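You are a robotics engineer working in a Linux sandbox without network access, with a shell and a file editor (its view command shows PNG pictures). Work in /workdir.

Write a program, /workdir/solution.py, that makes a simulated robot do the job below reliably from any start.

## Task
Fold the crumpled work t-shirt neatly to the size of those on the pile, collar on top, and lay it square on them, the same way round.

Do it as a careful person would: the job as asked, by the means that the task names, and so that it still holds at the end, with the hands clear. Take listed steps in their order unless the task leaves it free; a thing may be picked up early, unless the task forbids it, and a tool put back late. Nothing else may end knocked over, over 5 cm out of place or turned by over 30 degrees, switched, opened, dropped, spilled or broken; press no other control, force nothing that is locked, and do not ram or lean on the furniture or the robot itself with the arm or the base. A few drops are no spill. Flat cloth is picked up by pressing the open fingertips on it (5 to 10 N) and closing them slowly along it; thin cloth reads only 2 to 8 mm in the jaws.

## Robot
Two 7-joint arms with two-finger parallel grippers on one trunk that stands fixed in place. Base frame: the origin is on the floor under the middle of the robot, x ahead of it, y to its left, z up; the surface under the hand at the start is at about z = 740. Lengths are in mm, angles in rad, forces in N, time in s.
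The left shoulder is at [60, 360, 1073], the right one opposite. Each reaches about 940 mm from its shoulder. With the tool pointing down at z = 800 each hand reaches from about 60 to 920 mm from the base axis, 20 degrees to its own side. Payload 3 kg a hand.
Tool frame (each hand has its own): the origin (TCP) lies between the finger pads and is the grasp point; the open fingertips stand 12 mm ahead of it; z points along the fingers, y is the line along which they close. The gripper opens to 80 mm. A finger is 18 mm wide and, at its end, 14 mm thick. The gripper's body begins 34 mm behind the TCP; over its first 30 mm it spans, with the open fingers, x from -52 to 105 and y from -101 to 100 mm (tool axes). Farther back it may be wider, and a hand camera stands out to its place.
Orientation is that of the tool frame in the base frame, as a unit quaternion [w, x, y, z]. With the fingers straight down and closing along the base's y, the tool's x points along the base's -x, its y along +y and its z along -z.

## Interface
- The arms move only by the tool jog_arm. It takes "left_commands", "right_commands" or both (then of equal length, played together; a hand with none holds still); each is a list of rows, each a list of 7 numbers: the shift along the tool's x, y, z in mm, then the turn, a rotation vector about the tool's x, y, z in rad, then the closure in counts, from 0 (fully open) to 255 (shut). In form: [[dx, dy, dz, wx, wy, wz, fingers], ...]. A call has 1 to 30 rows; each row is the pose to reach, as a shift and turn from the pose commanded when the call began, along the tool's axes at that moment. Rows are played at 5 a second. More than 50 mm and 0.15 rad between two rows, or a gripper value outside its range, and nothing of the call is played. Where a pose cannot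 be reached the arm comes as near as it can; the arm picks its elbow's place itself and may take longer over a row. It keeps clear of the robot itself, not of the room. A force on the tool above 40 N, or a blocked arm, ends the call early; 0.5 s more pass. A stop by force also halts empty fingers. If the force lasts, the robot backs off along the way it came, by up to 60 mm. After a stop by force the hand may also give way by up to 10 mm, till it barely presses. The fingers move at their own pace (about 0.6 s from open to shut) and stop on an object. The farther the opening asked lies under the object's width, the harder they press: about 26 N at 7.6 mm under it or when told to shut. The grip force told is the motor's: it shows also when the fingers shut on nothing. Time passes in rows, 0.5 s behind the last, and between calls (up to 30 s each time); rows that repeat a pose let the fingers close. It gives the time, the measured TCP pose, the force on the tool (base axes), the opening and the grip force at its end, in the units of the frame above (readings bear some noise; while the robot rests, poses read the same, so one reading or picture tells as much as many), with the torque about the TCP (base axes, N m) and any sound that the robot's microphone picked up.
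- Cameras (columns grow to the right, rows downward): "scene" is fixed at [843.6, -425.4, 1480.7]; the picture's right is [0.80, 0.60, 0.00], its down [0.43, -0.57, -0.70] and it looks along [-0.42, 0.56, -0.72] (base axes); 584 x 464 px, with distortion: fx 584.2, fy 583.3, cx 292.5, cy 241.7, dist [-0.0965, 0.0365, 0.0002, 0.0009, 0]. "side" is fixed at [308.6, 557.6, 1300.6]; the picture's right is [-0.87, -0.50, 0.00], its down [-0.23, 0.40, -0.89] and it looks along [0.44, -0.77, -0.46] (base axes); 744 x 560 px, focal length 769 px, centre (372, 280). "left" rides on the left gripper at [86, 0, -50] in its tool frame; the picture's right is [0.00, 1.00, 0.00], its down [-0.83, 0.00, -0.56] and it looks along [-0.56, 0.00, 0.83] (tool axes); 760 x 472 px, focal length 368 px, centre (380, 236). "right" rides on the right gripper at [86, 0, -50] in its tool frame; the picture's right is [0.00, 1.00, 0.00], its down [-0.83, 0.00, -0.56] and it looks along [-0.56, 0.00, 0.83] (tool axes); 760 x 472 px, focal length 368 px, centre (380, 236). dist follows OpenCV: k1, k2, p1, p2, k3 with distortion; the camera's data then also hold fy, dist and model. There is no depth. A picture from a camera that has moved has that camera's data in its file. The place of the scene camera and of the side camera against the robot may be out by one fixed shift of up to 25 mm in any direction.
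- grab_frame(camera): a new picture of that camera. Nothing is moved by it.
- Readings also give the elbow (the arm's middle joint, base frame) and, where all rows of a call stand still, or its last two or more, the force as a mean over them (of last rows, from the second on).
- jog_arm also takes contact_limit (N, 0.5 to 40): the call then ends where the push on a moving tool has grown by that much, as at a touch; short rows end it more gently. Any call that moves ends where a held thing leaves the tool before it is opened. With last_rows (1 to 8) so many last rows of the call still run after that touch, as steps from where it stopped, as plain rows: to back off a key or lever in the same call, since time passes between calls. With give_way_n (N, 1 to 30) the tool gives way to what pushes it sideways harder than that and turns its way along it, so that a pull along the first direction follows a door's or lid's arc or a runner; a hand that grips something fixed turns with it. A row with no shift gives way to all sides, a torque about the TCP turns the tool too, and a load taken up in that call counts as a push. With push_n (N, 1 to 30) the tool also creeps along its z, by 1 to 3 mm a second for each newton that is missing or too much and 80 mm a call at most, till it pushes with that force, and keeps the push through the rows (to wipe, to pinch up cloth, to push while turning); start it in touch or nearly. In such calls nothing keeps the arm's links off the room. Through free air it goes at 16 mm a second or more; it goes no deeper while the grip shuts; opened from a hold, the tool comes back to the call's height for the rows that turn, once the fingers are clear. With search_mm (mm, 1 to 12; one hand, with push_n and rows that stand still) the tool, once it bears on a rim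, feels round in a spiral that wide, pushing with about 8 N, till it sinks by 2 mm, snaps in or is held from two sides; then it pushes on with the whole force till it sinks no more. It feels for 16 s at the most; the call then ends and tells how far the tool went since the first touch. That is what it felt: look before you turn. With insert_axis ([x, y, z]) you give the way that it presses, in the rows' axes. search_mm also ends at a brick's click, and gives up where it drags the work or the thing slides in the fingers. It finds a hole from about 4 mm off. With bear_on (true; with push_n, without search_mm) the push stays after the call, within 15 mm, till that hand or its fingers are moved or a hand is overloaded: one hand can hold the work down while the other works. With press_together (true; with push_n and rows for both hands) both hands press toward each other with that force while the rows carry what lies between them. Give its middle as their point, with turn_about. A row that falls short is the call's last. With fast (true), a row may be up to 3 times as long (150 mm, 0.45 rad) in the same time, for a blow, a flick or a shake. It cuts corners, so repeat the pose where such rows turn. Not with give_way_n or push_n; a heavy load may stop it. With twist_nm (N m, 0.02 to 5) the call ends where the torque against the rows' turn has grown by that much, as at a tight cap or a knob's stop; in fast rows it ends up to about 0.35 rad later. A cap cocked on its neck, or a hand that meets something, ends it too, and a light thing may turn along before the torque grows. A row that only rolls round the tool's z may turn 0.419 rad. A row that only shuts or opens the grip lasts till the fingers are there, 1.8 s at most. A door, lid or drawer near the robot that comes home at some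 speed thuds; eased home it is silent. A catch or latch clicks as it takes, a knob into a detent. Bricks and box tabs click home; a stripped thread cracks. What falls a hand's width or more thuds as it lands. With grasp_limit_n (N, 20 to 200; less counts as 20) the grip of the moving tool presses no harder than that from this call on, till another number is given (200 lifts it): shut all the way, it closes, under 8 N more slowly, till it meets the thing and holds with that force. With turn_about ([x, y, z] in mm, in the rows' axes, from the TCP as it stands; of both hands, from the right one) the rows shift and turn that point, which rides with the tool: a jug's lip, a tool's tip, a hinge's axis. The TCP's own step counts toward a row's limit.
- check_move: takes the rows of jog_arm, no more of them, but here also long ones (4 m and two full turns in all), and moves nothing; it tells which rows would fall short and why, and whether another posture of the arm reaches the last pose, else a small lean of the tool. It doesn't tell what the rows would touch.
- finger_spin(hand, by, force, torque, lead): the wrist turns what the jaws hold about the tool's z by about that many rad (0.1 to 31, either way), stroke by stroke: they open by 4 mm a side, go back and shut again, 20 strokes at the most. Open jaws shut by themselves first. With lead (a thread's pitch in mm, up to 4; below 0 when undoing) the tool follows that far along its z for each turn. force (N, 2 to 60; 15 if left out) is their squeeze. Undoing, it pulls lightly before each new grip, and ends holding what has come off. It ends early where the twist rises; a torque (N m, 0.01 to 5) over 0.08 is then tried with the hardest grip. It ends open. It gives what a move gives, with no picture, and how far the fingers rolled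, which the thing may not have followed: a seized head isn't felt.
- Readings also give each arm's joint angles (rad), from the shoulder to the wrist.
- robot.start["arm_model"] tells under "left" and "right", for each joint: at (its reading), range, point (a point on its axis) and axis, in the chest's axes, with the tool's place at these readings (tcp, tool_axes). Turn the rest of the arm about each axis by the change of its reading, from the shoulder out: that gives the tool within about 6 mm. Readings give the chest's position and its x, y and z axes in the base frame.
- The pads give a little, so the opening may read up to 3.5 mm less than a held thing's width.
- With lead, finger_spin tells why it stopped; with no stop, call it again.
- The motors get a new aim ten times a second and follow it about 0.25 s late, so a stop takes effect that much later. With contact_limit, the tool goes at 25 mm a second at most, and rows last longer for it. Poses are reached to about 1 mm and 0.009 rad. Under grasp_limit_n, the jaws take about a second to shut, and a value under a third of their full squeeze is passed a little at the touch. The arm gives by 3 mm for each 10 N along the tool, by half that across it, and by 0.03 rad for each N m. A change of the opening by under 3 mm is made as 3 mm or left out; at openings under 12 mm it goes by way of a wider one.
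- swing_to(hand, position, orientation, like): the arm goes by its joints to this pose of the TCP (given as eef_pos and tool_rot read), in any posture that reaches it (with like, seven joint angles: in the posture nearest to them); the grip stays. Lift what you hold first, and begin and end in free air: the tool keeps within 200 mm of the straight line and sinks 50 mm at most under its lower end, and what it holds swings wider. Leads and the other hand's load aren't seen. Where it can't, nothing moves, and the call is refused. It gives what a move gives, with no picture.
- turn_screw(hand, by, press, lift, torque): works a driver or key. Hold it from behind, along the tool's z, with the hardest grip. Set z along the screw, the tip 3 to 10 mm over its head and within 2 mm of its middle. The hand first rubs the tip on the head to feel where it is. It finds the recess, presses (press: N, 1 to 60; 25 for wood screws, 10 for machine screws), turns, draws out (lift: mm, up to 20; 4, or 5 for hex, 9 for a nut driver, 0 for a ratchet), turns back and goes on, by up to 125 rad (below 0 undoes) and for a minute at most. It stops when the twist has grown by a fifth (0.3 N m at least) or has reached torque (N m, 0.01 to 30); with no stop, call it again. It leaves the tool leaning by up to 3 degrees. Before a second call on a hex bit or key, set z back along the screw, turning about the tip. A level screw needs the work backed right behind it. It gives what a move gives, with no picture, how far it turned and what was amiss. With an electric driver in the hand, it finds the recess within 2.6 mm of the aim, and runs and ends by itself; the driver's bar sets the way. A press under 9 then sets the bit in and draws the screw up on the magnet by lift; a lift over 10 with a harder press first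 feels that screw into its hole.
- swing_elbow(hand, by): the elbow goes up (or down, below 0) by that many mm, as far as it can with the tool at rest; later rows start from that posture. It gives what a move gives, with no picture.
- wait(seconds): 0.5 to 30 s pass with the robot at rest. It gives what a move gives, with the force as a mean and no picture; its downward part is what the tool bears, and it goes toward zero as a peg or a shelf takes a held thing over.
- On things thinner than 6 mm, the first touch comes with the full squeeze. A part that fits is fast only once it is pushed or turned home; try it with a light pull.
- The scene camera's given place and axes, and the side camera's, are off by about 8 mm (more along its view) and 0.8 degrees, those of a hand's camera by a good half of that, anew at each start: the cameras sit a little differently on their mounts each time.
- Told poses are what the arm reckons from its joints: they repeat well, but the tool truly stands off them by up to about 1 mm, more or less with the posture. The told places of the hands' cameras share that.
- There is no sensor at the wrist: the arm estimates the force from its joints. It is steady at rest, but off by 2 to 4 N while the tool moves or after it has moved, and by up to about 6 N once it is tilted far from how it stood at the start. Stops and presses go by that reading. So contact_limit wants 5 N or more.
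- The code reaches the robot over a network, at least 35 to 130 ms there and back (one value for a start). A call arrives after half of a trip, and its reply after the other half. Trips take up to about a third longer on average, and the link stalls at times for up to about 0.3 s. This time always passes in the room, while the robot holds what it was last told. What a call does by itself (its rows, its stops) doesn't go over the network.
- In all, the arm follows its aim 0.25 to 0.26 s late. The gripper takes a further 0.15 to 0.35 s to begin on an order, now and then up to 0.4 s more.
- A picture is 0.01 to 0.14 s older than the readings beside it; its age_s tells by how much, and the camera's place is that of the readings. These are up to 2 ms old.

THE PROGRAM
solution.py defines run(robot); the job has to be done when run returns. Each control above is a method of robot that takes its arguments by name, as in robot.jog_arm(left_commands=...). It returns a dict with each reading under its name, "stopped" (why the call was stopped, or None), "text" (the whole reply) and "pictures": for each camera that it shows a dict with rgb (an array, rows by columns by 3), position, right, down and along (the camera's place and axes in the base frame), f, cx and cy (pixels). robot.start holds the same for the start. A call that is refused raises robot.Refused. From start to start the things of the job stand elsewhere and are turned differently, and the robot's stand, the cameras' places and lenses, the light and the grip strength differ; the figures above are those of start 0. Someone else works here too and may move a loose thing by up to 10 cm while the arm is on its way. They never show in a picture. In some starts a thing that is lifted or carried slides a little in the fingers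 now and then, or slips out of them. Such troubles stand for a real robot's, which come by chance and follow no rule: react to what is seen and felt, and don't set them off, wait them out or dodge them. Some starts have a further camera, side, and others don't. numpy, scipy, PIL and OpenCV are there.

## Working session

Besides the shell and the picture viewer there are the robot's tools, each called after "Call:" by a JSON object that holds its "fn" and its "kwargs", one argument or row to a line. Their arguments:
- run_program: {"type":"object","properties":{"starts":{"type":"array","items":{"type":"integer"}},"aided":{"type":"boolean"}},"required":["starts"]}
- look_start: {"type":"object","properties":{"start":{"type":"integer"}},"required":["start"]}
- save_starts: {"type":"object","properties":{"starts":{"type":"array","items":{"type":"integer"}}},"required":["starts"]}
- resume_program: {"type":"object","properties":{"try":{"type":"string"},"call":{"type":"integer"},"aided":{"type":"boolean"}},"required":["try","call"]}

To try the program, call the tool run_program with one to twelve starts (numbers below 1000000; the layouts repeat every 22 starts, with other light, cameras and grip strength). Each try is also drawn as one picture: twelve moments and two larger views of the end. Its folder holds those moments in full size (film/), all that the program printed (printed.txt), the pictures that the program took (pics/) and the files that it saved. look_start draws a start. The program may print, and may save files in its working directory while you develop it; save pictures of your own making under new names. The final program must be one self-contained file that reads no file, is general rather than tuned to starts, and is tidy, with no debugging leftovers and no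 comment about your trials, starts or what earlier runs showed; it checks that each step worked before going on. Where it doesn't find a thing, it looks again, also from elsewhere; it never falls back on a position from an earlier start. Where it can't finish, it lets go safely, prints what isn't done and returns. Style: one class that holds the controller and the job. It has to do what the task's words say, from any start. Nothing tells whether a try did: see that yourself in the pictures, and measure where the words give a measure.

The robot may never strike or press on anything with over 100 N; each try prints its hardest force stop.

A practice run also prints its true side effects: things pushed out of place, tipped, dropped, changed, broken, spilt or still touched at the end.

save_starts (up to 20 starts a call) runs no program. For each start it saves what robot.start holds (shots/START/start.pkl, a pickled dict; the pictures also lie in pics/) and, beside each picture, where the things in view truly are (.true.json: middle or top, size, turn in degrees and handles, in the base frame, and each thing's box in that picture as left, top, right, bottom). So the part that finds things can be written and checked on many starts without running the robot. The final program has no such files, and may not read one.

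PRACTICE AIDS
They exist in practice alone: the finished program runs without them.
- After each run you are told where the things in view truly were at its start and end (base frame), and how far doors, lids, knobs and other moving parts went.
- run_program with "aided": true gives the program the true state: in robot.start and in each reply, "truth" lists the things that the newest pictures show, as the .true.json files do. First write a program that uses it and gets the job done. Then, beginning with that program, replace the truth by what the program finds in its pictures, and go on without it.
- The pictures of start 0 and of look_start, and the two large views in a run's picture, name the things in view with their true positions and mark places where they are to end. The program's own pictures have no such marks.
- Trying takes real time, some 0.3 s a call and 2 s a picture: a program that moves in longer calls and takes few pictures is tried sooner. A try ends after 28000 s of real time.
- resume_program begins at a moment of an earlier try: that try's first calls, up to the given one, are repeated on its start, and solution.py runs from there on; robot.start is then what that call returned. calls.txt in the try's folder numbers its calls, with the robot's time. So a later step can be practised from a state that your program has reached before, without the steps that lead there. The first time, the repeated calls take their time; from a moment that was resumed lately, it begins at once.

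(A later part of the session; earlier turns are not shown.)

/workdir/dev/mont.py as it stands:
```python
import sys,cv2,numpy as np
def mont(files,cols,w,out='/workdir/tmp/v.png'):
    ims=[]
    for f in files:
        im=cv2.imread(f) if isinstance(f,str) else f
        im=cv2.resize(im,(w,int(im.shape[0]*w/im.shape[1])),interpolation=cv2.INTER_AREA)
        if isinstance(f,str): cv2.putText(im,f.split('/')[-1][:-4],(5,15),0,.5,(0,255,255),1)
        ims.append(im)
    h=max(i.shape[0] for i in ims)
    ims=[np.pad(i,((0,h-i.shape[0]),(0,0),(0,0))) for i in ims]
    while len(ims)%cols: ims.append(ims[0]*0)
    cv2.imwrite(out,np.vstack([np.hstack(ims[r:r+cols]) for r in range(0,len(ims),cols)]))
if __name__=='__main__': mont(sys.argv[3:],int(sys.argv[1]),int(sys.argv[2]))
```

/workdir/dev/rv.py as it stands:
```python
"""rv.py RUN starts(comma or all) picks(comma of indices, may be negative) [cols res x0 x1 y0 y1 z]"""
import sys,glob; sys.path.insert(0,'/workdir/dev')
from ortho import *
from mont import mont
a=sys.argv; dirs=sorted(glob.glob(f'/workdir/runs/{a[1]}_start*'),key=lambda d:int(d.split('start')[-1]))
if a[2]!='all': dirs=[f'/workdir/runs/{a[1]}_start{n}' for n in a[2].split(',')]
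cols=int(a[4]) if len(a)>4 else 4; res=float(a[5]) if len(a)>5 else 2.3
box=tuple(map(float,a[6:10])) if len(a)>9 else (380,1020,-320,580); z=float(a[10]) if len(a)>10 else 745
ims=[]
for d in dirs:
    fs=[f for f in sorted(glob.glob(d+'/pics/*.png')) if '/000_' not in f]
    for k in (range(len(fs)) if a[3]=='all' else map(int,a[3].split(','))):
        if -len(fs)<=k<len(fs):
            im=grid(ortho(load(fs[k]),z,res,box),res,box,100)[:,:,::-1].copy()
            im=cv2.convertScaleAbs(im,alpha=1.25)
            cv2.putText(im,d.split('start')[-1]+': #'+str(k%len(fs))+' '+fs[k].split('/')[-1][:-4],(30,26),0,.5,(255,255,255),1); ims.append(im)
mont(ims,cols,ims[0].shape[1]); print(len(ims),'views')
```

Call:
{"fn": "run_program", "kwargs": {
  "starts": [12,13,14,15,16,17,18,19,20,21,22,23],
  "aided": true
}}

```text
start 12: the program ran to its end; ended at 427 s after 192 calls; force stops 0; side effects: work tee is still touched; picture: runs/045_start12/film.png
truly, at the start (base frame, mm): blue work t-shirt middle [678.0, -36.0, 752.0], its own corners (two of the hem, then the upper outer ends) [[670.0, -298.0, 741.0], [797.0, -150.0, 742.0], [720.0, 127.0, 744.0], [690.0, -246.0, 741.0]], the middle of its top edge [760.0, 114.0, 742.0], 33% lying open; spacer sleeve middle [711.0, 634.0, 765.0], turned -90.0 degrees
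truly, at the end (base frame, mm): blue work t-shirt middle [655.0, 156.0, 750.0], its own corners (two of the hem, then the upper outer ends) [[833.0, -161.0, 753.0], [572.0, -173.0, 753.0], [552.0, 332.0, 775.0], [825.0, 251.0, 750.0]], the middle of its top edge [636.0, 423.0, 740.0], 63% lying open; spacer sleeve middle [771.0, 634.0, 765.0], turned -90.0 degrees; spacer sleeve middle [711.0, 634.0, 765.0], turned -90.0 degrees; lens tray middle [785.0, 710.0, 746.0], turned -90.0 degrees; folded work t-shirt middle [727.0, -533.0, 769.0], turned -89.0 degrees; folded work t-shirt middle [734.0, -541.0, 749.0], turned -92.0 degrees
EXC 427 TimeoutError('dev limit')

start 13: the program ran to its end; ended at 379 s after 175 calls; force stops 1, the hardest at 40 N; side effects: none; picture: runs/045_start13/film.png
truly, at the start (base frame, mm): blue work t-shirt middle [687.0, 78.0, 752.0], its own corners (two of the hem, then the upper outer ends) [[616.0, -174.0, 741.0], [775.0, -62.0, 742.0], [767.0, 226.0, 744.0], [647.0, -129.0, 741.0]], the middle of its top edge [803.0, 203.0, 742.0], 33% lying open; folded work t-shirt middle [653.0, -449.0, 769.0], turned -86.0 degrees; folded work t-shirt middle [658.0, -452.0, 749.0], turned -88.0 degrees
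truly, at the end (base frame, mm): blue work t-shirt middle [602.0, 108.0, 782.0], its own corners (two of the hem, then the upper outer ends) [[598.0, 35.0, 788.0], [551.0, 165.0, 741.0], [628.0, 172.0, 742.0], [598.0, 159.0, 741.0]], the middle of its top edge [640.0, 31.0, 741.0], 11% lying open; folded work t-shirt middle [657.0, -440.0, 749.0], turned -88.0 degrees; folded work t-shirt middle [653.0, -414.0, 769.0], turned -87.0 degrees
EXC 379 RuntimeError('a move was stopped: stopped in row 8 (right hand): the force on the tool passed its limit at 40 N (the readings are from after the stop)

start 14: the program ran to its end; ended at 247 s after 114 calls; force stops 1, the hardest at 40 N; side effects: work pile was pushed out of place; picture: runs/045_start14/film.png
truly, at the start (base frame, mm): blue work t-shirt middle [688.0, -14.0, 752.0], its own corners (two of the hem, then the upper outer ends) [[669.0, -276.0, 741.0], [802.0, -133.0, 742.0], [735.0, 147.0, 744.0], [691.0, -225.0, 741.0]], the middle of its top edge [775.0, 132.0, 742.0], 33% lying open; folded work t-shirt middle [821.0, -526.0, 769.0], turned -92.0 degrees
truly, at the end (base frame, mm): blue work t-shirt middle [696.0, 116.0, 785.0], its own corners (two of the hem, then the upper outer ends) [[747.0, 186.0, 741.0], [736.0, 155.0, 758.0], [655.0, 208.0, 751.0], [779.0, 148.0, 745.0]], the middle of its top edge [754.0, 87.0, 748.0], 12% lying open
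EXC 247 RuntimeError('the pile did not slide within reach of both hands')

start 15: the program ran to its end; ended at 429 s after 203 calls; force stops 3, the hardest at 40 N; side effects: work tee is still touched; picture: runs/045_start15/film.png
truly, at the start (base frame, mm): blue work t-shirt middle [655.0, 116.0, 752.0], its own corners (two of the hem, then the upper outer ends) [[566.0, -131.0, 741.0], [732.0, -29.0, 742.0], [744.0, 258.0, 744.0], [601.0, -88.0, 741.0]], the middle of its top edge [778.0, 233.0, 742.0], 33% lying open; folded work t-shirt middle [800.0, -410.0, 769.0], turned -82.0 degrees; folded work t-shirt middle [805.0, -410.0, 749.0], turned -85.0 degrees
truly, at the end (base frame, mm): blue work t-shirt middle [557.0, 302.0, 864.0], its own corners (two of the hem, then the upper outer ends) [[531.0, 384.0, 1084.0], [524.0, 348.0, 1045.0], [523.0, 183.0, 757.0], [497.0, 185.0, 785.0]], the middle of its top edge [594.0, 143.0, 768.0], 13% lying open
EXC 429 TimeoutError('dev limit')

start 16: the program ran to its end; ended at 424 s after 192 calls; force stops 0; side effects: none; picture: runs/045_start16/film.png
truly, at the start (base frame, mm): blue work t-shirt middle [643.0, 59.0, 752.0], its own corners (two of the hem, then the upper outer ends) [[653.0, -203.0, 741.0], [769.0, -47.0, 742.0], [673.0, 225.0, 744.0], [669.0, -150.0, 741.0]], the middle of its top edge [714.0, 214.0, 742.0], 33% lying open; folded work t-shirt middle [724.0, -458.0, 769.0], turned -94.0 degrees; folded work t-shirt middle [729.0, -472.0, 749.0], turned -97.0 degrees
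truly, at the end (base frame, mm): blue work t-shirt middle [588.0, 162.0, 747.0], its own corners (two of the hem, then the upper outer ends) [[751.0, -199.0, 742.0], [509.0, -173.0, 756.0], [537.0, 336.0, 751.0], [723.0, 279.0, 769.0]], the middle of its top edge [569.0, 458.0, 742.0], 68% lying open; folded work t-shirt middle [724.0, -458.0, 769.0], turned -94.0 degrees; folded work t-shirt middle [729.0, -472.0, 749.0], turned -97.0 degrees; spacer sleeve middle [721.0, 734.0, 765.0], turned -90.0 degrees; spacer sleeve middle [661.0, 734.0, 765.0], turned -90.0 degrees; lens tray middle [735.0, 810.0, 746.0], turned -90.0 degrees
EXC 424 TimeoutError('dev limit')

start 17: the program ran to its end; ended at 422 s after 199 calls; force stops 0; side effects: work tee is still touched; picture: runs/045_start17/film.png
truly, at the start (base frame, mm): blue work t-shirt middle [513.0, -11.0, 752.0], its own corners (two of the hem, then the upper outer ends) [[466.0, -268.0, 741.0], [613.0, -141.0, 742.0], [578.0, 145.0, 744.0], [493.0, -220.0, 741.0]], the middle of its top edge [615.0, 125.0, 742.0], 33% lying open
truly, at the end (base frame, mm): blue work t-shirt middle [580.0, 233.0, 749.0], its own corners (two of the hem, then the upper outer ends) [[469.0, -175.0, 745.0], [803.0, -6.0, 745.0], [757.0, 484.0, 758.0], [679.0, 272.0, 773.0]], the middle of its top edge [442.0, 548.0, 747.0], 61% lying open; folded work t-shirt middle [693.0, -484.0, 769.0], turned -86.0 degrees; folded work t-shirt middle [698.0, -488.0, 749.0], turned -89.0 degrees
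EXC 422 TimeoutError('dev limit')

start 18: the program ran to its end; ended at 429 s after 200 calls; force stops 1, the hardest at 40 N; side effects: work tee is still touched; picture: runs/045_start18/film.png
truly, at the start (base frame, mm): blue work t-shirt middle [530.0, -9.0, 752.0], its own corners (two of the hem, then the upper outer ends) [[483.0, -266.0, 741.0], [630.0, -139.0, 742.0], [595.0, 147.0, 744.0], [510.0, -218.0, 741.0]], the middle of its top edge [632.0, 127.0, 742.0], 33% lying open; folded work t-shirt middle [716.0, -528.0, 769.0], turned -87.0 degrees
truly, at the end (base frame, mm): blue work t-shirt middle [566.0, -71.0, 844.0], its own corners (two of the hem, then the upper outer ends) [[596.0, -253.0, 1129.0], [646.0, -258.0, 882.0], [588.0, 65.0, 741.0], [656.0, -66.0, 741.0]], the middle of its top edge [538.0, 190.0, 748.0], 21% lying open
EXC 428 TimeoutError('dev limit')

start 19: the program ran to its end; ended at 420 s after 197 calls; force stops 0; side effects: work tee is still touched; picture: runs/045_start19/film.png
truly, at the start (base frame, mm): blue work t-shirt middle [644.0, 86.0, 752.0], its own corners (two of the hem, then the upper outer ends) [[632.0, -175.0, 741.0], [761.0, -30.0, 742.0], [688.0, 249.0, 744.0], [652.0, -124.0, 741.0]], the middle of its top edge [728.0, 234.0, 742.0], 33% lying open; folded work t-shirt middle [715.0, -432.0, 769.0], turned -81.0 degrees; folded work t-shirt middle [720.0, -430.0, 749.0], turned -83.0 degrees
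truly, at the end (base frame, mm): blue work t-shirt middle [594.0, -70.0, 1175.0], its own corners (two of the hem, then the upper outer ends) [[600.0, -129.0, 882.0], [535.0, -179.0, 818.0], [598.0, -16.0, 1109.0], [665.0, -49.0, 1282.0]], the middle of its top edge [602.0, -11.0, 1484.0], 9% lying open
EXC 420 TimeoutError('dev limit')

start 20: the program ran to its end; ended at 421 s after 190 calls; force stops 0; side effects: work tee is still touched; picture: runs/045_start20/film.png
truly, at the start (base frame, mm): blue work t-shirt middle [666.0, 77.0, 752.0], its own corners (two of the hem, then the upper outer ends) [[603.0, -177.0, 741.0], [758.0, -59.0, 742.0], [741.0, 228.0, 744.0], [633.0, -131.0, 741.0]], the middle of its top edge [777.0, 206.0, 742.0], 33% lying open; folded work t-shirt middle [778.0, -446.0, 769.0], turned -85.0 degrees; folded work t-shirt middle [783.0, -449.0, 749.0], turned -88.0 degrees
truly, at the end (base frame, mm): blue work t-shirt middle [640.0, 199.0, 746.0], its own corners (two of the hem, then the upper outer ends) [[587.0, -132.0, 746.0], [808.0, -158.0, 742.0], [918.0, 354.0, 741.0], [550.0, 370.0, 745.0]], the middle of its top edge [589.0, 495.0, 742.0], 71% lying open; spacer sleeve middle [771.0, 734.0, 765.0], turned -90.0 degrees; spacer sleeve middle [711.0, 734.0, 765.0], turned -90.0 degrees; folded work t-shirt middle [778.0, -446.0, 769.0], turned -85.0 degrees; folded work t-shirt middle [783.0, -449.0, 749.0], turned -88.0 degrees; lens tray middle [785.0, 810.0, 746.0], turned -90.0 degrees
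EXC 421 TimeoutError('dev limit')

start 21: the program ran to its end; ended at 427 s after 192 calls; force stops 0; side effects: work tee is still touched; picture: runs/045_start21/film.png
truly, at the start (base frame, mm): blue work t-shirt middle [669.0, 83.0, 752.0], its own corners (two of the hem, then the upper outer ends) [[588.0, -166.0, 741.0], [751.0, -59.0, 742.0], [754.0, 229.0, 744.0], [621.0, -122.0, 741.0]], the middle of its top edge [788.0, 204.0, 742.0], 33% lying open; folded work t-shirt middle [785.0, -447.0, 769.0], turned -91.0 degrees; folded work t-shirt middle [790.0, -457.0, 749.0], turned -94.0 degrees
truly, at the end (base frame, mm): blue work t-shirt middle [628.0, 176.0, 746.0], its own corners (two of the hem, then the upper outer ends) [[800.0, -176.0, 742.0], [535.0, -172.0, 756.0], [563.0, 341.0, 756.0], [926.0, 330.0, 741.0]], the middle of its top edge [594.0, 479.0, 742.0], 72% lying open; spacer sleeve middle [771.0, 734.0, 765.0], turned -90.0 degrees
EXC 427 TimeoutError('dev limit')

start 22: the program ran to its end; ended at 425 s after 186 calls; force stops 1, the hardest at 40 N; side effects: work tee is still touched; picture: runs/045_start22/film.png
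truly, at the start (base frame, mm): blue work t-shirt middle [704.0, 23.0, 752.0], its own corners (two of the hem, then the upper outer ends) [[614.0, -223.0, 741.0], [781.0, -123.0, 742.0], [794.0, 165.0, 744.0], [648.0, -180.0, 741.0]], the middle of its top edge [828.0, 139.0, 742.0], 33% lying open
truly, at the end (base frame, mm): blue work t-shirt middle [653.0, 231.0, 747.0], its own corners (two of the hem, then the upper outer ends) [[832.0, 17.0, 742.0], [587.0, -159.0, 744.0], [880.0, 228.0, 749.0], [712.0, 501.0, 748.0]], the middle of its top edge [613.0, 499.0, 757.0], 58% lying open; spacer sleeve middle [761.0, 684.0, 765.0], turned -90.0 degrees; spacer sleeve middle [821.0, 684.0, 765.0], turned -90.0 degrees; lens tray middle [835.0, 760.0, 746.0], turned -90.0 degrees
EXC 425 TimeoutError('dev limit')

start 23: the program ran to its end; ended at 421 s after 190 calls; force stops 0; side effects: work tee is still touched; picture: runs/045_start23/film.png
truly, at the start (base frame, mm): blue work t-shirt middle [597.0, -1.0, 752.0], its own corners (two of the hem, then the upper outer ends) [[538.0, -256.0, 741.0], [691.0, -136.0, 742.0], [669.0, 151.0, 744.0], [567.0, -209.0, 741.0]], the middle of its top edge [706.0, 130.0, 742.0], 33% lying open; folded work t-shirt middle [735.0, -542.0, 769.0], turned -79.0 degrees; folded work t-shirt middle [740.0, -542.0, 749.0], turned -81.0 degrees
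truly, at the end (base frame, mm): blue work t-shirt middle [590.0, 178.0, 745.0], its own corners (two of the hem, then the upper outer ends) [[785.0, -174.0, 742.0], [381.0, -194.0, 756.0], [540.0, 342.0, 749.0], [899.0, 353.0, 741.0]], the middle of its top edge [559.0, 480.0, 744.0], 85% lying open; spacer sleeve middle [661.0, 634.0, 765.0], turned -90.0 degrees; spacer sleeve middle [721.0, 634.0, 765.0], turned -90.0 degrees; lens tray middle [735.0, 710.0, 746.0], turned -90.0 degrees
EXC 421 TimeoutError('dev limit')
```

```bash
cd /workdir; for n in 12 13 14 15 16 17; do echo "== $n"; grep -v '^[0-9]*   [.TP] ' runs/045_start$n/log.txt | grep -v -E '^(Traceback|  File|    )| pull | neck | pile ' | cut -c1-150; done
```

```text
== 12
5 edge 486 near 480 hem -200
10 heap 1 [614 224]
33 tail right [552 167] [551 180]
59 tail left [632 250] [631 239]
99 shoulder 100 [882 257]
107 missed [left]
124 TROUBLE the cloth slipped from the left hand
147 heap 1 [681 223]
171 TROUBLE the lowest point of the shirt was not found
189 heap 1 [617 186]
216 tail right [488 -80] [490 -68]
242 tail left [586 284] [586 273]
286 shoulder 100 [878 266]
294 missed [left]
344 marks [579 479] -3.93 [784 432] [929 390] [796 -150] area 233328
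344 white 3796
386 marks [635 444] -4.81 [840 395] [952 278] [844 -179] area 248436
386 white 0
386 flat [-161 -159 -161 -161 -159] [283 287 209 205 213] [317 -166] [209 -623]
427 missed [left]
TimeoutError: dev limit
== 13
5 edge 438 near 440 hem -200
10 heap 1 [694 360]
33 tail right [574 162] [575 173]
62 tail left [554 226] [554 215]
107 shoulder 100 [861 286]
157 TROUBLE the collar does not show on the flat shirt
164 heap -1 [627 -227]
191 TROUBLE the lowest point of the shirt was not found
210 heap 1 [603 332]
234 tail right [554 61] [556 74]
260 tail left [580 238] [579 227]
273 missed [left]
286 missed [left]
300 missed [left]
303 TROUBLE the left hand did not catch the cloth
323 heap 1 [616 234]
348 TROUBLE the lowest point of the shirt was not found
366 package [[598 111] 130 135 99] fill 0.8
372 push [205 [right 93 [0 0] [652 -603] [-0.01 1] 205]]
RuntimeError: a move was stopped: stopped in row 8 (right hand): the force on the tool passed its limit at 40 N (the readings are from after the stop)
== 14
5 edge 538 near 500 hem -179
10 heap -1 [618 -265]
38 tail right [572 86] [574 98]
65 tail left [644 186] [643 173]
70 TROUBLE a move was stopped: stopped in row 4 (left hand): the force on the tool passed its limit at 40 N (the readings are from after the stop); th
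95 heap 1 [689 256]
124 TROUBLE the lowest point of the shirt was not found
142 heap 1 [742 229]
166 TROUBLE the lowest point of the shirt was not found
184 heap 1 [723 201]
207 TROUBLE the lowest point of the shirt was not found
225 package [[703 99] 62 111 128] fill 0.8
231 push [173 [right 89 [12.9 -5.45] [811 -677] [0.02 1] 305]]
== 15
5 edge 480 near 475 hem -177
10 heap 1 [677 391]
32 tail right [532 180] [532 193]
57 tail left [566 268] [563 255]
102 shoulder 100 [860 232]
149 marks [724 462] -9.76 [911 374] [936 344] [776 -221] area 261200
149 white 5736
190 marks [589 511] 5.31 [790 466] [925 376] [858 -150] area 265204
190 white 0
190 flat [-131 -129 -127 -123 -113] [303 329 265 265 267] [336 -135] [268 -661]
222 missed [left]
230 missed [left]
237 missed [left]
241 TROUBLE the left hand did not catch the cloth
252 heap 1 [664 486]
280 tail right [578 18.07] [574 30]
306 tail left [548 186] [546 173]
350 shoulder 100 [693 438]
398 TROUBLE the collar does not show on the flat shirt
406 heap -1 [487 -144]
427 tail right [550 133] [551 146]
TimeoutError: dev limit
== 16
5 edge 430 near 440 hem -200
11 heap 1 [568 326]
38 tail right [560 158] [556 170]
67 tail left [686 266] [686 255]
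108 shoulder 100 [869 252]
120 missed [left]
167 TROUBLE the collar does not show on the flat shirt
175 heap 1 [518 489]
198 tail right [640 -46] [635 -34]
225 tail left [608 256] [608 245]
263 shoulder 100 [751 357]
311 marks [559 516] 5.67 [764 481] [929 368] [814 -158] area 274316
311 white 0
327 missed [left]
363 marks [561 506] -1.78 [762 453] [922 324] [814 -169] area 267280
363 white 5936
403 marks [567 489] 0.41 [766 430] [907 310] [802 -200] area 266100
403 white 0
403 flat [-145 -147 -149 -147 -141] [261 321 235 241 233] [340 -179] [235 -688]
TimeoutError: dev limit
== 17
5 edge 390 near 440 hem -200
10 heap 1 [493 258]
32 tail right [536 180] [535 193]
56 tail left [604 270] [603 259]
96 shoulder 100 [829 300]
108 missed [left]
161 marks [680 34] 16.79 [858 -32] [905 -76] [917 -234] area 93844
161 TROUBLE the shirt does not lie flat
168 heap 1 [751 30]
194 tail right [516 2.87] [518 14.29]
223 tail left [590 202] [591 189]
267 shoulder 100 [671 519]
320 TROUBLE the shirt has not the shape that was expected
328 heap 1 [640 471]
351 tail right [606 -42] [603 -29]
379 tail left [474 142] [477 130]
422 TROUBLE the collar does not show on the spread shirt
RuntimeError: the collar does not show on the spread shirt

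During handling of the above exception, another exception occurred:

TimeoutError: dev limit
```

```bash
cd /workdir && for n in 18 19 20 21 22 23; do echo "== $n"; grep -v '^[0-9]*   [.TP] ' runs/045_start$n/log.txt | grep -v -E '^(Traceback|  File|    )| pull | neck | pile ' | cut -c1-150; done
```

```text
== 18
5 edge 380 near 440 hem -200
11 heap 1 [516 257]
37 tail right [574 237] [578 249]
62 tail left [644 250] [641 239]
100 shoulder 100 [866 257]
148 marks [587 498] 2.88 [790 456] [945 364] [816 -158] area 257416
148 white 5056
188 marks [585 469] 2.75 [784 416] [919 326] [815 -208] area 263580
188 white 0
188 flat [-145 -147 -149 -145 -141] [273 323 243 241 235] [334 -143] [230 -677]
219 missed [left]
226 missed [left]
238 far fold 438 719 {left:[771 387] right:[801 -192]} [[692 406 769] [602 -211 769]]
250 strip -208 464 [[442 706] [442 710] [438 706] [436 700] [442 684] [446 674]]
254 swing refused right [465 -175 877] 10 [4.92 0.87]
257 TROUBLE the right hand did not reach [ 465. -175.  877.]
268 heap 1 [513 438]
291 tail right [650 20] [648 32]
320 tail left [586 206] [585 195]
364 TROUBLE the collar does not show on the spread shirt
374 heap 1 [474 531]
398 tail right [600 -46] [596 -34]
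426 tail left [524 212] [522 201]
TimeoutError: dev limit
== 19
5 edge 380 near 440 hem -194
11 heap 1 [592 356]
38 tail right [538 168] [539 181]
64 tail left [582 254] [584 243]
106 shoulder 100 [856 284]
115 missed [left]
132 TROUBLE the cloth slipped from the left hand
154 heap 1 [542 242]
181 tail right [520 218] [521 230]
210 tail left [586 286] [587 272]
249 TROUBLE the collar does not show on the spread shirt
259 heap -1 [453 -173]
286 tail right [582 103] [584 116]
310 tail left [662 274] [662 262]
351 shoulder 100 [774 344]
398 marks [577 511] 3.69 [776 456] [873 400] [518 -154] area 146404
398 TROUBLE the shirt does not lie flat
406 heap 1 [649 486]
TimeoutError: dev limit
== 20
5 edge 490 near 480 hem -200
10 heap 1 [672 353]
33 tail right [592 218] [594 231]
57 tail left [576 264] [573 252]
97 shoulder 100 [890 268]
114 TROUBLE the cloth slipped from the left hand
136 heap 1 [700 246]
160 TROUBLE the lowest point of the shirt was not found
178 heap 1 [651 221]
204 tail right [546 186] [546 200]
230 tail left [550 238] [551 226]
267 shoulder 40 [894 296]
279 missed [left]
328 marks [593 500] 5.44 [798 463] [958 372] [827 -166] area 246848
328 white 2340
370 marks [623 503] 2.33 [824 451] [965 350] [886 -199] area 289580
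370 white 0
370 flat [-147 -149 -151 -151 -143] [287 333 263 265 263] [342 -153] [263 -702]
413 marks [603 522] -3.54 [806 469] [942 362] [852 -163] area 259860
413 white 5708
TimeoutError: dev limit
== 21
5 edge 478 near 473 hem -200
10 heap 1 [684 357]
38 tail right [550 172] [552 184]
62 tail left [650 252] [649 241]
103 shoulder 100 [889 260]
112 missed [left]
161 TROUBLE the collar does not show on the flat shirt
169 heap 1 [541 487]
181 TROUBLE a move was stopped: stopped in row 11 (left hand): the held thing left the tool; the commanded pose is now the measured one
190 heap 1 [565 406]
217 tail right [628 48] [632 60]
242 tail left [592 260] [591 250]
281 shoulder 100 [783 341]
324 marks [563 521] 4.89 [770 495] [943 398] [850 -133] area 261788
324 white 0
366 marks [591 495] -3.04 [790 436] [948 320] [786 -195] area 256004
366 white 5980
411 marks [593 496] -1.78 [796 444] [944 316] [840 -168] area 257716
411 white 0
411 flat [-127 -127 -129 -127 -127] [269 325 237 239 247] [351 -180] [247 -664]
TimeoutError: dev limit
== 22
5 edge 538 near 500 hem -179
11 heap 1 [727 295]
32 tail right [592 180] [591 193]
56 tail left [608 246] [609 235]
97 shoulder 100 [889 220]
142 marks [721 459] -12.6 [904 363] [951 296] [744 -183] area 217216
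142 white 4632
181 marks [607 479] 2.51 [808 431] [939 338] [876 -181] area 251824
181 white 0
181 flat [-113 -103 -125 -107 -101] [297 339 267 269 269] [332 -141] [269 -660]
223 marks [569 504] -1.51 [770 447] [920 334] [810 -172] area 216448
223 white 2708
265 marks [629 503] 3.74 [828 450] [931 368] [870 -146] area 248584
265 white 0
265 flat [-137 -131 -123 -123 -123] [257 309 239 243 245] [302 -135] [241 -649]
295 missed [left]
297 TROUBLE a move was stopped: stopped in row 1 (left hand): the force on the tool passed its limit at 40 N (the readings are from after the stop); t
307 heap 1 [699 479]
334 tail right [658 32] [652 44]
363 tail left [672 254] [671 244]
401 TROUBLE the collar does not show on the spread shirt
410 heap 1 [549 526]
TimeoutError: dev limit
== 23
5 edge 442 near 440 hem -200
10 heap 1 [583 276]
32 tail right [530 168] [527 180]
45 TROUBLE a move was stopped: stopped in row 3 (right hand): the held thing left the tool; the commanded pose is now the measured one
63 heap 1 [553 240]
90 tail right [644 92] [645 103]
113 tail left [620 212] [616 199]
151 TROUBLE the collar does not show on the spread shirt
160 heap -1 [457 -168]
185 tail right [594 40] [591 53]
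214 tail left [548 248] [548 236]
254 shoulder 100 [868 269]
300 marks [563 518] 1.57 [766 472] [937 380] [794 -163] area 268572
300 white 3932
340 marks [565 492] -1.81 [764 434] [926 304] [784 -214] area 270516
340 white 0
340 flat [-141 -143 -147 -145 -141] [261 341 231 227 223] [361 -188] [219 -706]
356 missed [left]
394 marks [549 512] 0 [750 459] [919 340] [784 -188] area 266676
394 white 4788
TimeoutError: dev limit
```

```bash
cd /workdir && python3 dev/rv.py 045 all 4 4 2.6 350 1030 -320 600; ls runs/045_start12/pics | head -30
```

```text
12 views
000_left.json
000_left.png
000_right.json
000_right.png
000_scene.json
000_scene.png
000_side.json
000_side.png
004_right.json
004_right.png
008_left.json
008_left.png
020_right.json
020_right.png
037_left.json
037_left.png
066_left.json
066_left.png
093_left.json
093_left.png
105_right.json
105_right.png
107_right.json
107_right.png
119_left.json
119_left.png
130_right.json
130_right.png
144_left.json
144_left.png
```

View /workdir/tmp/v.png

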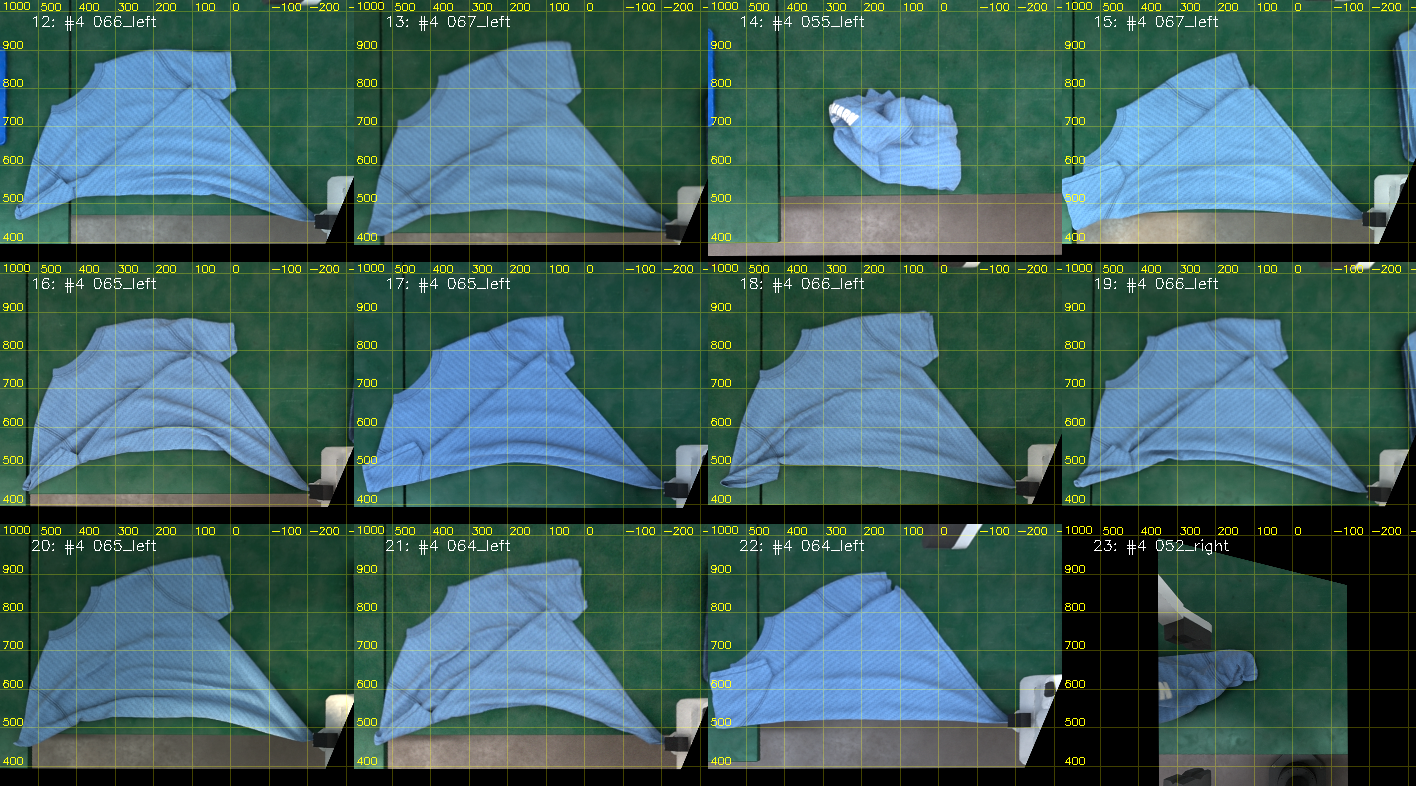

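```bash
cd /workdir && python3 dev/rv.py 045 13,15,16,17,18,21,22 5 4 2.6 350 1030 -320 600; for n in 12 19 20 18; do echo == $n; awk '$1>=95 && $1<=135' runs/045_start$n/log.txt | cut -c1-170 | grep -v ' T ' | head -24; done
```

```text
7 views
== 12
95   . let_go l:[466 559 865] F[0, 0, -2] w80.0 r:[468 -200 775] F[-2, 1, -1] w3.0 
99 neck [1.81 [[866 354] [757 466]]]
99 shoulder 100 [882 257]
103   . pinch l:[878 257 759] F[2, 2, -1] w40.0 r:[468 -200 775] F[-2, 0, -2] w3.0 
105   . pinch l:[882 257 756] F[-2, 3, 7] w40.0 r:[468 -200 775] F[-2, 0, -2] w3.0 
107   . pinch l:[882 257 757] F[-1, 2, 7] w0.0 r:[468 -200 774] F[-2, 0, -2] w3.0 
107 missed [left]
109   . pinch l:[882 257 757] F[1, 2, 2] w39.8 r:[468 -200 774] F[-2, 0, -2] w3.0 
110   . pinch l:[882 258 781] F[0, 1, -2] w40.0 r:[468 -200 774] F[-2, 1, -2] w3.0 
111   . pinch l:[870 255 760] F[0, 0, -2] w40.0 r:[468 -200 774] F[-2, 0, -2] w3.0 
113   . pinch l:[872 255 756] F[-4, 2, 6] w40.0 r:[468 -200 775] F[-2, 0, -2] w3.0 
120   . pinch l:[873 255 756] F[-3, 1, 7] w1.6 r:[468 -200 775] F[-2, 0, -2] w3.0 
124   . lift_by_side l:[640 380 1364] F[-2, -1, 0] w0.0 r:[641 -183 1384] F[-1, 1, -2] w3.0 
124 TROUBLE the cloth slipped from the left hand
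126   . let_go l:[639 380 1365] F[-2, 0, 1] w34.0 r:[640 -183 1384] F[-1, 1, -2] w3.0 
127   . let_go l:[640 380 1455] F[1, 1, -2] w34.0 r:[640 -183 1384] F[-1, 2, -2] w3.0 
128   . let_go l:[639 380 1454] F[1, 1, -1] w79.6 r:[640 -183 1384] F[-1, 1, -2] w3.0 
== 19
96   . lay_diagonal l:[441 561 773] F[2, 1, -1] w2.6 r:[441 -194 771] F[2, 0, -2] w2.9 
98   . let_go l:[441 560 774] F[0, 1, 0] w34.6 r:[442 -194 772] F[1, 0, -1] w2.9 
100   . let_go l:[442 561 863] F[0, 2, 0] w34.6 r:[442 -194 772] F[0, 0, -1] w2.9 
102   . let_go l:[442 561 862] F[0, 2, -1] w79.8 r:[442 -194 772] F[0, 0, -1] w2.9 
106 neck [2.07 [[838 379] [722 487]]]
106 shoulder 100 [856 284]
110   . pinch l:[855 282 760] F[-1, 1, 0] w39.8 r:[442 -194 772] F[0, 0, -2] w2.9 
112   . pinch l:[856 283 756] F[-2, 1, 5] w39.7 r:[442 -194 772] F[0, 0, -2] w2.9 
115   . pinch l:[856 282 755] F[-2, -2, 7] w0.0 r:[442 -195 772] F[0, 1, -2] w2.9 
115 missed [left]
117   . pinch l:[856 282 755] F[0, 3, 1] w39.7 r:[442 -194 772] F[0, 0, -2] w2.9 
118   . pinch l:[856 283 781] F[0, 1, 0] w40.0 r:[442 -194 772] F[0, 0, -2] w2.9 
120   . pinch l:[846 282 760] F[0, 0, -1] w40.0 r:[442 -194 772] F[0, 0, -2] w2.9 
121   . pinch l:[848 282 755] F[-4, 0, 6] w40.0 r:[442 -195 772] F[0, 0, -2] w2.9 
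128   . pinch l:[848 282 755] F[-1, 1, 7] w1.8 r:[442 -194 772] F[0, 0, -2] w2.9 
132   . lift_by_side l:[643 382 1366] F[0, 2, -2] w0.0 r:[641 -176 1384] F[0, 1, -3] w2.9 
132 TROUBLE the cloth slipped from the left hand
134   . let_go l:[643 382 1366] F[0, 2, -2] w33.9 r:[640 -176 1384] F[0, 1, -3] w2.9 
135   . let_go l:[642 382 1456] F[1, 2, -2] w33.9 r:[640 -176 1384] F[0, 1, -3] w2.9 
== 20
97 neck [3.02 [[868 365] [752 474]]]
97 shoulder 100 [890 268]
102   . pinch l:[886 268 760] F[1, 0, 2] w40.0 r:[471 -200 774] F[1, 3, 3] w3.2 
103   . pinch l:[888 268 756] F[0, 1, 6] w40.0 r:[471 -200 774] F[1, 3, 3] w3.2 
110   . pinch l:[889 266 757] F[-1, -2, 8] w1.7 r:[471 -200 774] F[1, 3, 2] w3.2 
114   . lift_by_side l:[640 377 1366] F[2, 0, 1] w0.0 r:[641 -184 1384] F[1, 2, -2] w3.2 
114 TROUBLE the cloth slipped from the left hand
116   . let_go l:[640 376 1366] F[2, 1, -1] w34.0 r:[641 -183 1384] F[1, 1, 0] w3.2 
117   . let_go l:[639 378 1456] F[2, -1, 1] w34.0 r:[641 -184 1384] F[1, 0, -1] w3.2 
118   . let_go l:[640 377 1456] F[2, 1, 0] w80.1 r:[641 -183 1384] F[1, 0, -1] w3.2 
126   . <lambda> l:[400 540 1150] F[4, 1, 0] w80.1 r:[660 133 862] F[0, 1, 0] w3.2 
127   . let_go l:[400 540 1150] F[3, 1, 0] w80.1 r:[660 133 862] F[0, 1, 0] w34.3 
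128   . let_go l:[400 540 1150] F[4, -1, -1] w80.1 r:[660 133 952] F[0, 0, -1] w34.3 
130   . let_go l:[400 540 1150] F[3, -1, 0] w80.1 r:[660 133 952] F[0, -1, 0] w80.1 
== 18
95   . let_go l:[439 560 864] F[0, 1, 0] w34.3 r:[440 -200 775] F[0, 0, -1] w2.6 
96   . let_go l:[439 561 864] F[1, -1, 1] w79.9 r:[440 -200 775] F[0, 0, 0] w2.6 
100 neck [2.97 [[856 356] [750 466]]]
100 shoulder 100 [866 257]
104   . pinch l:[864 258 760] F[0, -1, 0] w40.1 r:[440 -200 775] F[0, 1, -2] w2.6 
106   . pinch l:[866 257 756] F[-3, -1, 6] w40.1 r:[440 -200 776] F[0, 1, -2] w2.6 
113   . pinch l:[866 257 756] F[-1, -2, 7] w2.4 r:[440 -200 776] F[1, 1, -2] w2.6 
117   . lift_by_side l:[643 375 1368] F[2, -2, -2] w2.4 r:[643 -182 1383] F[-1, -1, -2] w2.6 
119   . stretch l:[642 376 1368] F[2, -2, -2] w2.4 r:[643 -182 1383] F[-1, -1, -2] w2.6 
120   . stretch l:[643 395 1369] F[1, -4, 0] w2.4 r:[643 -182 1383] F[-1, -1, -2] w2.6 
121   . stretch l:[642 396 1368] F[1, -4, 1] w2.4 r:[643 -182 1383] F[-1, -1, -2] w2.6 
121 pull 577 0.9
122   . stretch l:[642 415 1368] F[1, -4, -1] w2.4 r:[643 -182 1383] F[-1, -1, -2] w2.6 
123   . stretch l:[642 415 1368] F[1, -4, -1] w2.4 r:[643 -182 1383] F[-1, 0, -2] w2.6 
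123 pull 598 0.85
124   . stretch l:[642 436 1369] F[1, -4, -1] w2.4 r:[643 -182 1383] F[-1, -1, -2] w2.6 
125   . stretch l:[642 435 1369] F[1, -4, -1] w2.4 r:[643 -182 1383] F[-1, -1, -2] w2.6 
125 pull 616 1.1
126   . stretch l:[643 455 1368] F[1, -4, -2] w2.4 r:[643 -181 1383] F[0, 0, -2] w2.6 
127   . stretch l:[642 455 1368] F[1, -4, -2] w2.4 r:[643 -181 1383] F[-1, 0, -2] w2.6 
127 pull 637 1.05
130   . lay_by_side l:[938 455 1292] F[3, -5, 0] w2.4 r:[939 -183 1308] F[-2, -1, -1] w2.9 
135   . lay_by_side l:[442 455 774] F[2, -2, -2] w2.4 r:[369 -182 776] F[1, 1, -1] w2.6 
```

View /workdir/tmp/v.png

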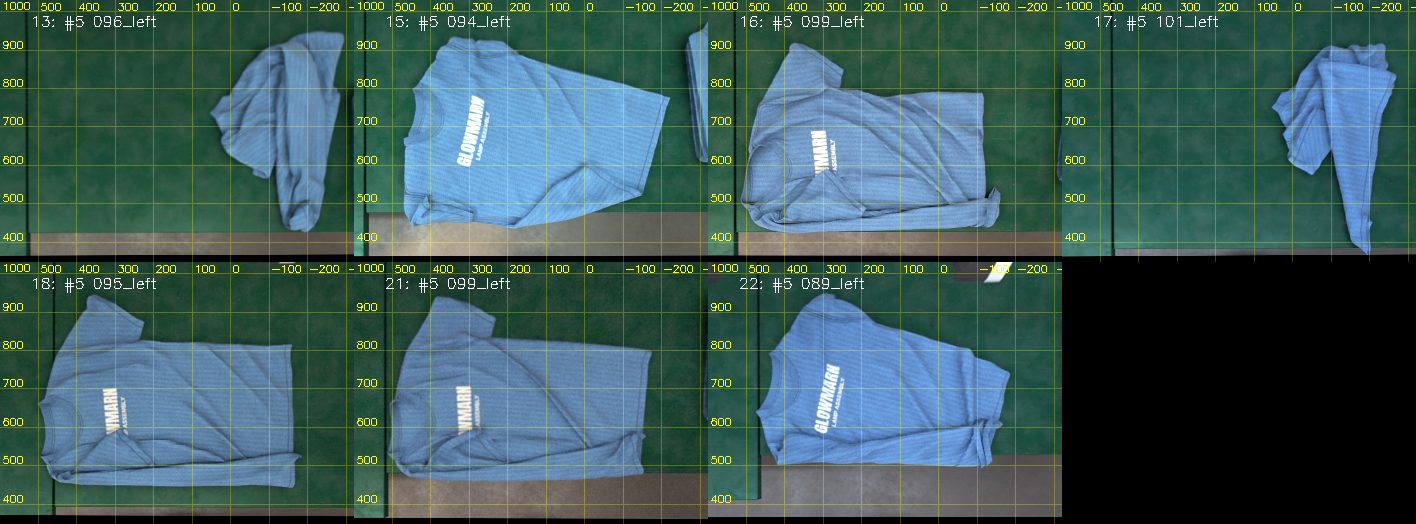

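```bash
cd /workdir && cat > dev/pinches.py <<'E'
import sys,glob,re
import numpy as np
rows=[]
for d in sorted(glob.glob(f'/workdir/runs/{sys.argv[1]}_start*'),key=lambda d:int(d.split('start')[-1])):
    L=open(d+'/log.txt').read().splitlines(); ctx=''
    M=[]
    for l in L:
        m=re.match(r'(\d+)   \. (\S+) l:\[(.*?)\] F\[(.*?)\] w(\S+) r:\[(.*?)\] F\[(.*?)\] w(\S+)',l)
        if m: M.append((int(m[1]),m[2],{'l':(m[3],m[4],float(m[5])),'r':(m[6],m[7],float(m[8]))},ctx))
        elif re.match(r'\d+ (heap|tail|shoulder|marks|flat|strip|package)',l): ctx=l.split()[1]
    for i in range(1,len(M)):
        for h in 'lr':
            if M[i][1]=='pinch' and M[i-1][2][h][2]>25 and M[i][2][h][2]<20:
                later=[]
                for j in range(i+1,len(M)):
                    if M[j][2][h][2]>20: break
                    later.append(M[j][2][h][2])
                rows.append((M[i][3],h,d.split('start')[-1],M[i][0],M[i][2][h][0],M[i-1][2][h][1],M[i][2][h][2],min(later) if later else None))
for r in sorted(rows,key=lambda r:r[:2]):
    if len(sys.argv)<3 or r[0] in sys.argv[2:]: print(*r)
E
python3 dev/pinches.py 045 shoulder marks flat; grep -n "def pinch" -A28 dev/base.py
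```

```text
flat l 12 397 925 274 758 -2, 1, 6 4.1 3.9
flat l 12 427 835 379 754 -2, 2, 6 0.0 None
flat l 15 199 900 370 758 -2, 2, 6 3.2 3.2
flat l 15 222 784 453 753 -2, 0, 3 0.0 None
flat l 15 230 783 446 753 -3, 0, 8 0.0 None
flat l 15 237 778 435 754 -3, -1, 7 0.0 None
flat l 16 412 884 305 756 -2, 2, 6 3.1 3.1
flat l 18 200 895 322 757 -4, -3, 6 4.1 4.1
flat l 18 226 774 396 753 0, -2, 4 0.0 None
flat l 18 238 772 384 756 -2, -2, 7 2.9 1.9
flat l 20 387 819 437 756 0, 1, 7 3.1 2.0
flat l 21 427 918 312 757 -2, 1, 6 3.5 None
flat l 22 197 803 417 755 -3, 0, 8 3.1 2.7
flat l 22 278 908 363 756 -2, -2, 6 2.7 2.7
flat l 22 295 823 436 753 -3, -1, 6 0.0 None
flat l 23 356 758 421 755 -1, 1, 3 0.0 None
flat l 23 368 754 412 755 -2, 1, 4 3.5 3.0
flat r 12 427 830 -161 755 -4, 0, 6 3.9 None
flat r 20 387 871 -181 757 -2, 2, 6 1.7 1.7
flat r 22 197 862 -163 756 -1, -1, 6 4.3 4.3
flat r 22 295 855 -128 756 -1, 0, 4 3.5 3.5
flat r 23 356 771 -194 755 -4, -4, 8 4.3 4.2
marks l 12 359 779 417 756 -3, 3, 7 3.0 2.8
marks l 15 165 905 360 757 -2, 0, 5 3.2 3.1
marks l 16 327 759 467 755 -2, 1, 7 0.0 None
marks l 16 338 757 458 755 -4, 2, 7 2.8 2.5
marks l 16 379 757 438 756 -2, 3, 6 2.5 2.5
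marks l 18 163 784 442 756 -3, 0, 6 2.9 2.6
marks l 20 344 792 448 755 0, -2, 6 2.9 2.7
marks l 21 340 765 480 755 -3, 0, 5 3.2 3.0
marks l 21 382 784 421 755 -1, -2, 7 3.7 3.7
marks l 22 157 898 348 756 -4, -1, 8 2.3 2.3
marks l 22 239 765 432 755 -2, -1, 6 2.7 2.7
marks l 23 316 760 458 755 0, 2, 4 2.4 2.4
marks l 23 409 745 446 755 -1, 1, 3 2.8 2.6
marks r 12 359 782 -132 755 -4, -2, 7 2.1 1.8
marks r 15 165 762 -203 755 -2, 1, 5 3.0 3.0
marks r 16 327 802 -142 755 0, -1, 4 4.3 3.1
marks r 16 379 800 -150 755 -4, -1, 8 2.8 2.8
marks r 18 163 802 -140 755 -3, -3, 8 3.4 3.1
marks r 20 344 813 -148 756 -2, 0, 6 2.7 2.6
marks r 21 340 836 -115 755 -3, -1, 4 4.1 3.9
marks r 21 382 772 -176 754 -3, 1, 5 3.5 3.5
marks r 22 157 730 -165 756 0, -2, 4 2.7 2.7
marks r 22 239 797 -155 756 -1, 0, 5 3.1 2.7
marks r 23 316 780 -146 755 -3, -2, 8 4.1 4.0
marks r 23 409 770 -169 755 -5, -2, 6 4.2 3.7
shoulder l 12 107 882 257 757 -2, 3, 7 0.0 None
shoulder l 12 120 873 255 756 -4, 2, 6 1.6 0.0
shoulder l 12 294 878 265 757 -4, 3, 7 0.0 None
shoulder l 12 308 869 265 756 -5, 1, 6 2.3 1.8
shoulder l 13 120 862 285 756 -3, 0, 5 1.5 1.1
shoulder l 15 115 861 232 756 -4, 0, 8 2.5 2.3
shoulder l 15 363 694 436 757 -2, -1, 6 2.5 2.2
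shoulder l 16 120 869 252 756 -2, 2, 4 0.0 None
shoulder l 16 133 861 251 756 -1, 1, 5 2.2 1.9
shoulder l 16 275 752 356 755 -3, 1, 6 1.9 1.9
shoulder l 17 108 830 299 756 -6, 0, 6 0.4 None
shoulder l 17 120 821 296 756 -5, -1, 6 1.6 0.8
shoulder l 17 280 671 517 756 -2, 0, 3 3.2 2.8
shoulder l 18 113 866 257 756 -3, -1, 6 2.4 2.2
shoulder l 19 115 856 282 755 -2, 1, 5 0.0 None
shoulder l 19 128 848 282 755 -4, 0, 6 1.8 0.0
shoulder l 19 363 774 343 755 -2, 2, 4 2.9 2.6
shoulder l 20 110 889 266 757 0, 1, 6 1.7 0.0
shoulder l 20 279 893 294 757 -2, 1, 6 0.0 None
shoulder l 20 291 885 294 757 -3, -1, 6 2.7 1.7
shoulder l 21 112 889 258 756 -1, 1, 3 0.0 None
shoulder l 21 125 880 257 756 -1, 1, 5 1.8 1.8
shoulder l 21 290 784 339 755 -4, 0, 7 3.0 2.8
shoulder l 22 110 888 219 757 -3, 0, 5 2.7 2.7
shoulder l 23 266 868 269 756 -3, 1, 6 3.2 2.3
62:    def pinch(s,goals,opening=40,push=7,z=742,n=3,clear=6,check=True):
63-        """goals: hand -> (xy, R)"""
64-        g=int(255*(1-opening/80))
65-        def at(xy,R,h): return np.array([xy[0],xy[1],z+h])-12*R[:,2]
66-        s.move(**{h:[(at(xy,R,70),R,g),(at(xy,R,35),R,g),(at(xy,R,15),R,g),(at(xy,R,clear),R,g)] for h,(xy,R) in goals.items()},tag='above')
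67-        s.hold({h:[g]*4 for h in goals},push_n=push,tag='press')
68-        s.hold({h:list(np.linspace(g,255,n))+[255]*2 for h in goals},push_n=push,tag='close')
69-        if check and min(s.r[h+'_grip_width'] for h in goals)<.7: raise SystemExit('missed')
70-    def over(s,h='right',p=None):
71-        p=p or ([480,-60,1350] if h=='right' else [480,200,1350])
72-        s.move(**{h:(p,tool(0,-15))},tag='over',step=48); return s.pic(h)[0]
73-    def own(s):
74-        t=[t for t in s.r.get('truth',[]) if 'own_corners' in t]
75-        return np.array(t[0]['own_corners']) if t else None
76-    def tpic(s,*cams):
77-        for c in cams:
78-            r=s.robot.grab_frame(camera=c)
79-            t=[t for t in r.get('truth',[]) if 'own_corners' in t]
80-            if t: s.T=t[0]; s.C=np.array(t[0]['own_corners']); print('   truth',c,t[0]['own_corners'],t[0]['neck'],t[0]['lies_open'],t[0]['top_z'])
81-    def arc(s,start,end,height,R,n=6,z0=757,z1=768):
82-        out=[]
83-        for k in range(1,n+1):
84-            t=(1-np.cos(np.pi*k/n))/2
85-            p=np.array(start,float)*(1-t)+np.array(end,float)*t
86-            out.append(([p[0],p[1],z0+(z1-z0)*t+height*np.sin(np.pi*k/n)],R(t) if callable(R) else R))
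87-        return out
88-    def let_go(s,hands=HANDS,g=140,up=80):
89-        s.move(**{h:[(None,None,g)]*3+[(s.pos(h)+[0,0,up],)] for h in hands},tag='let go')
90-    def look(s,y=0):
```

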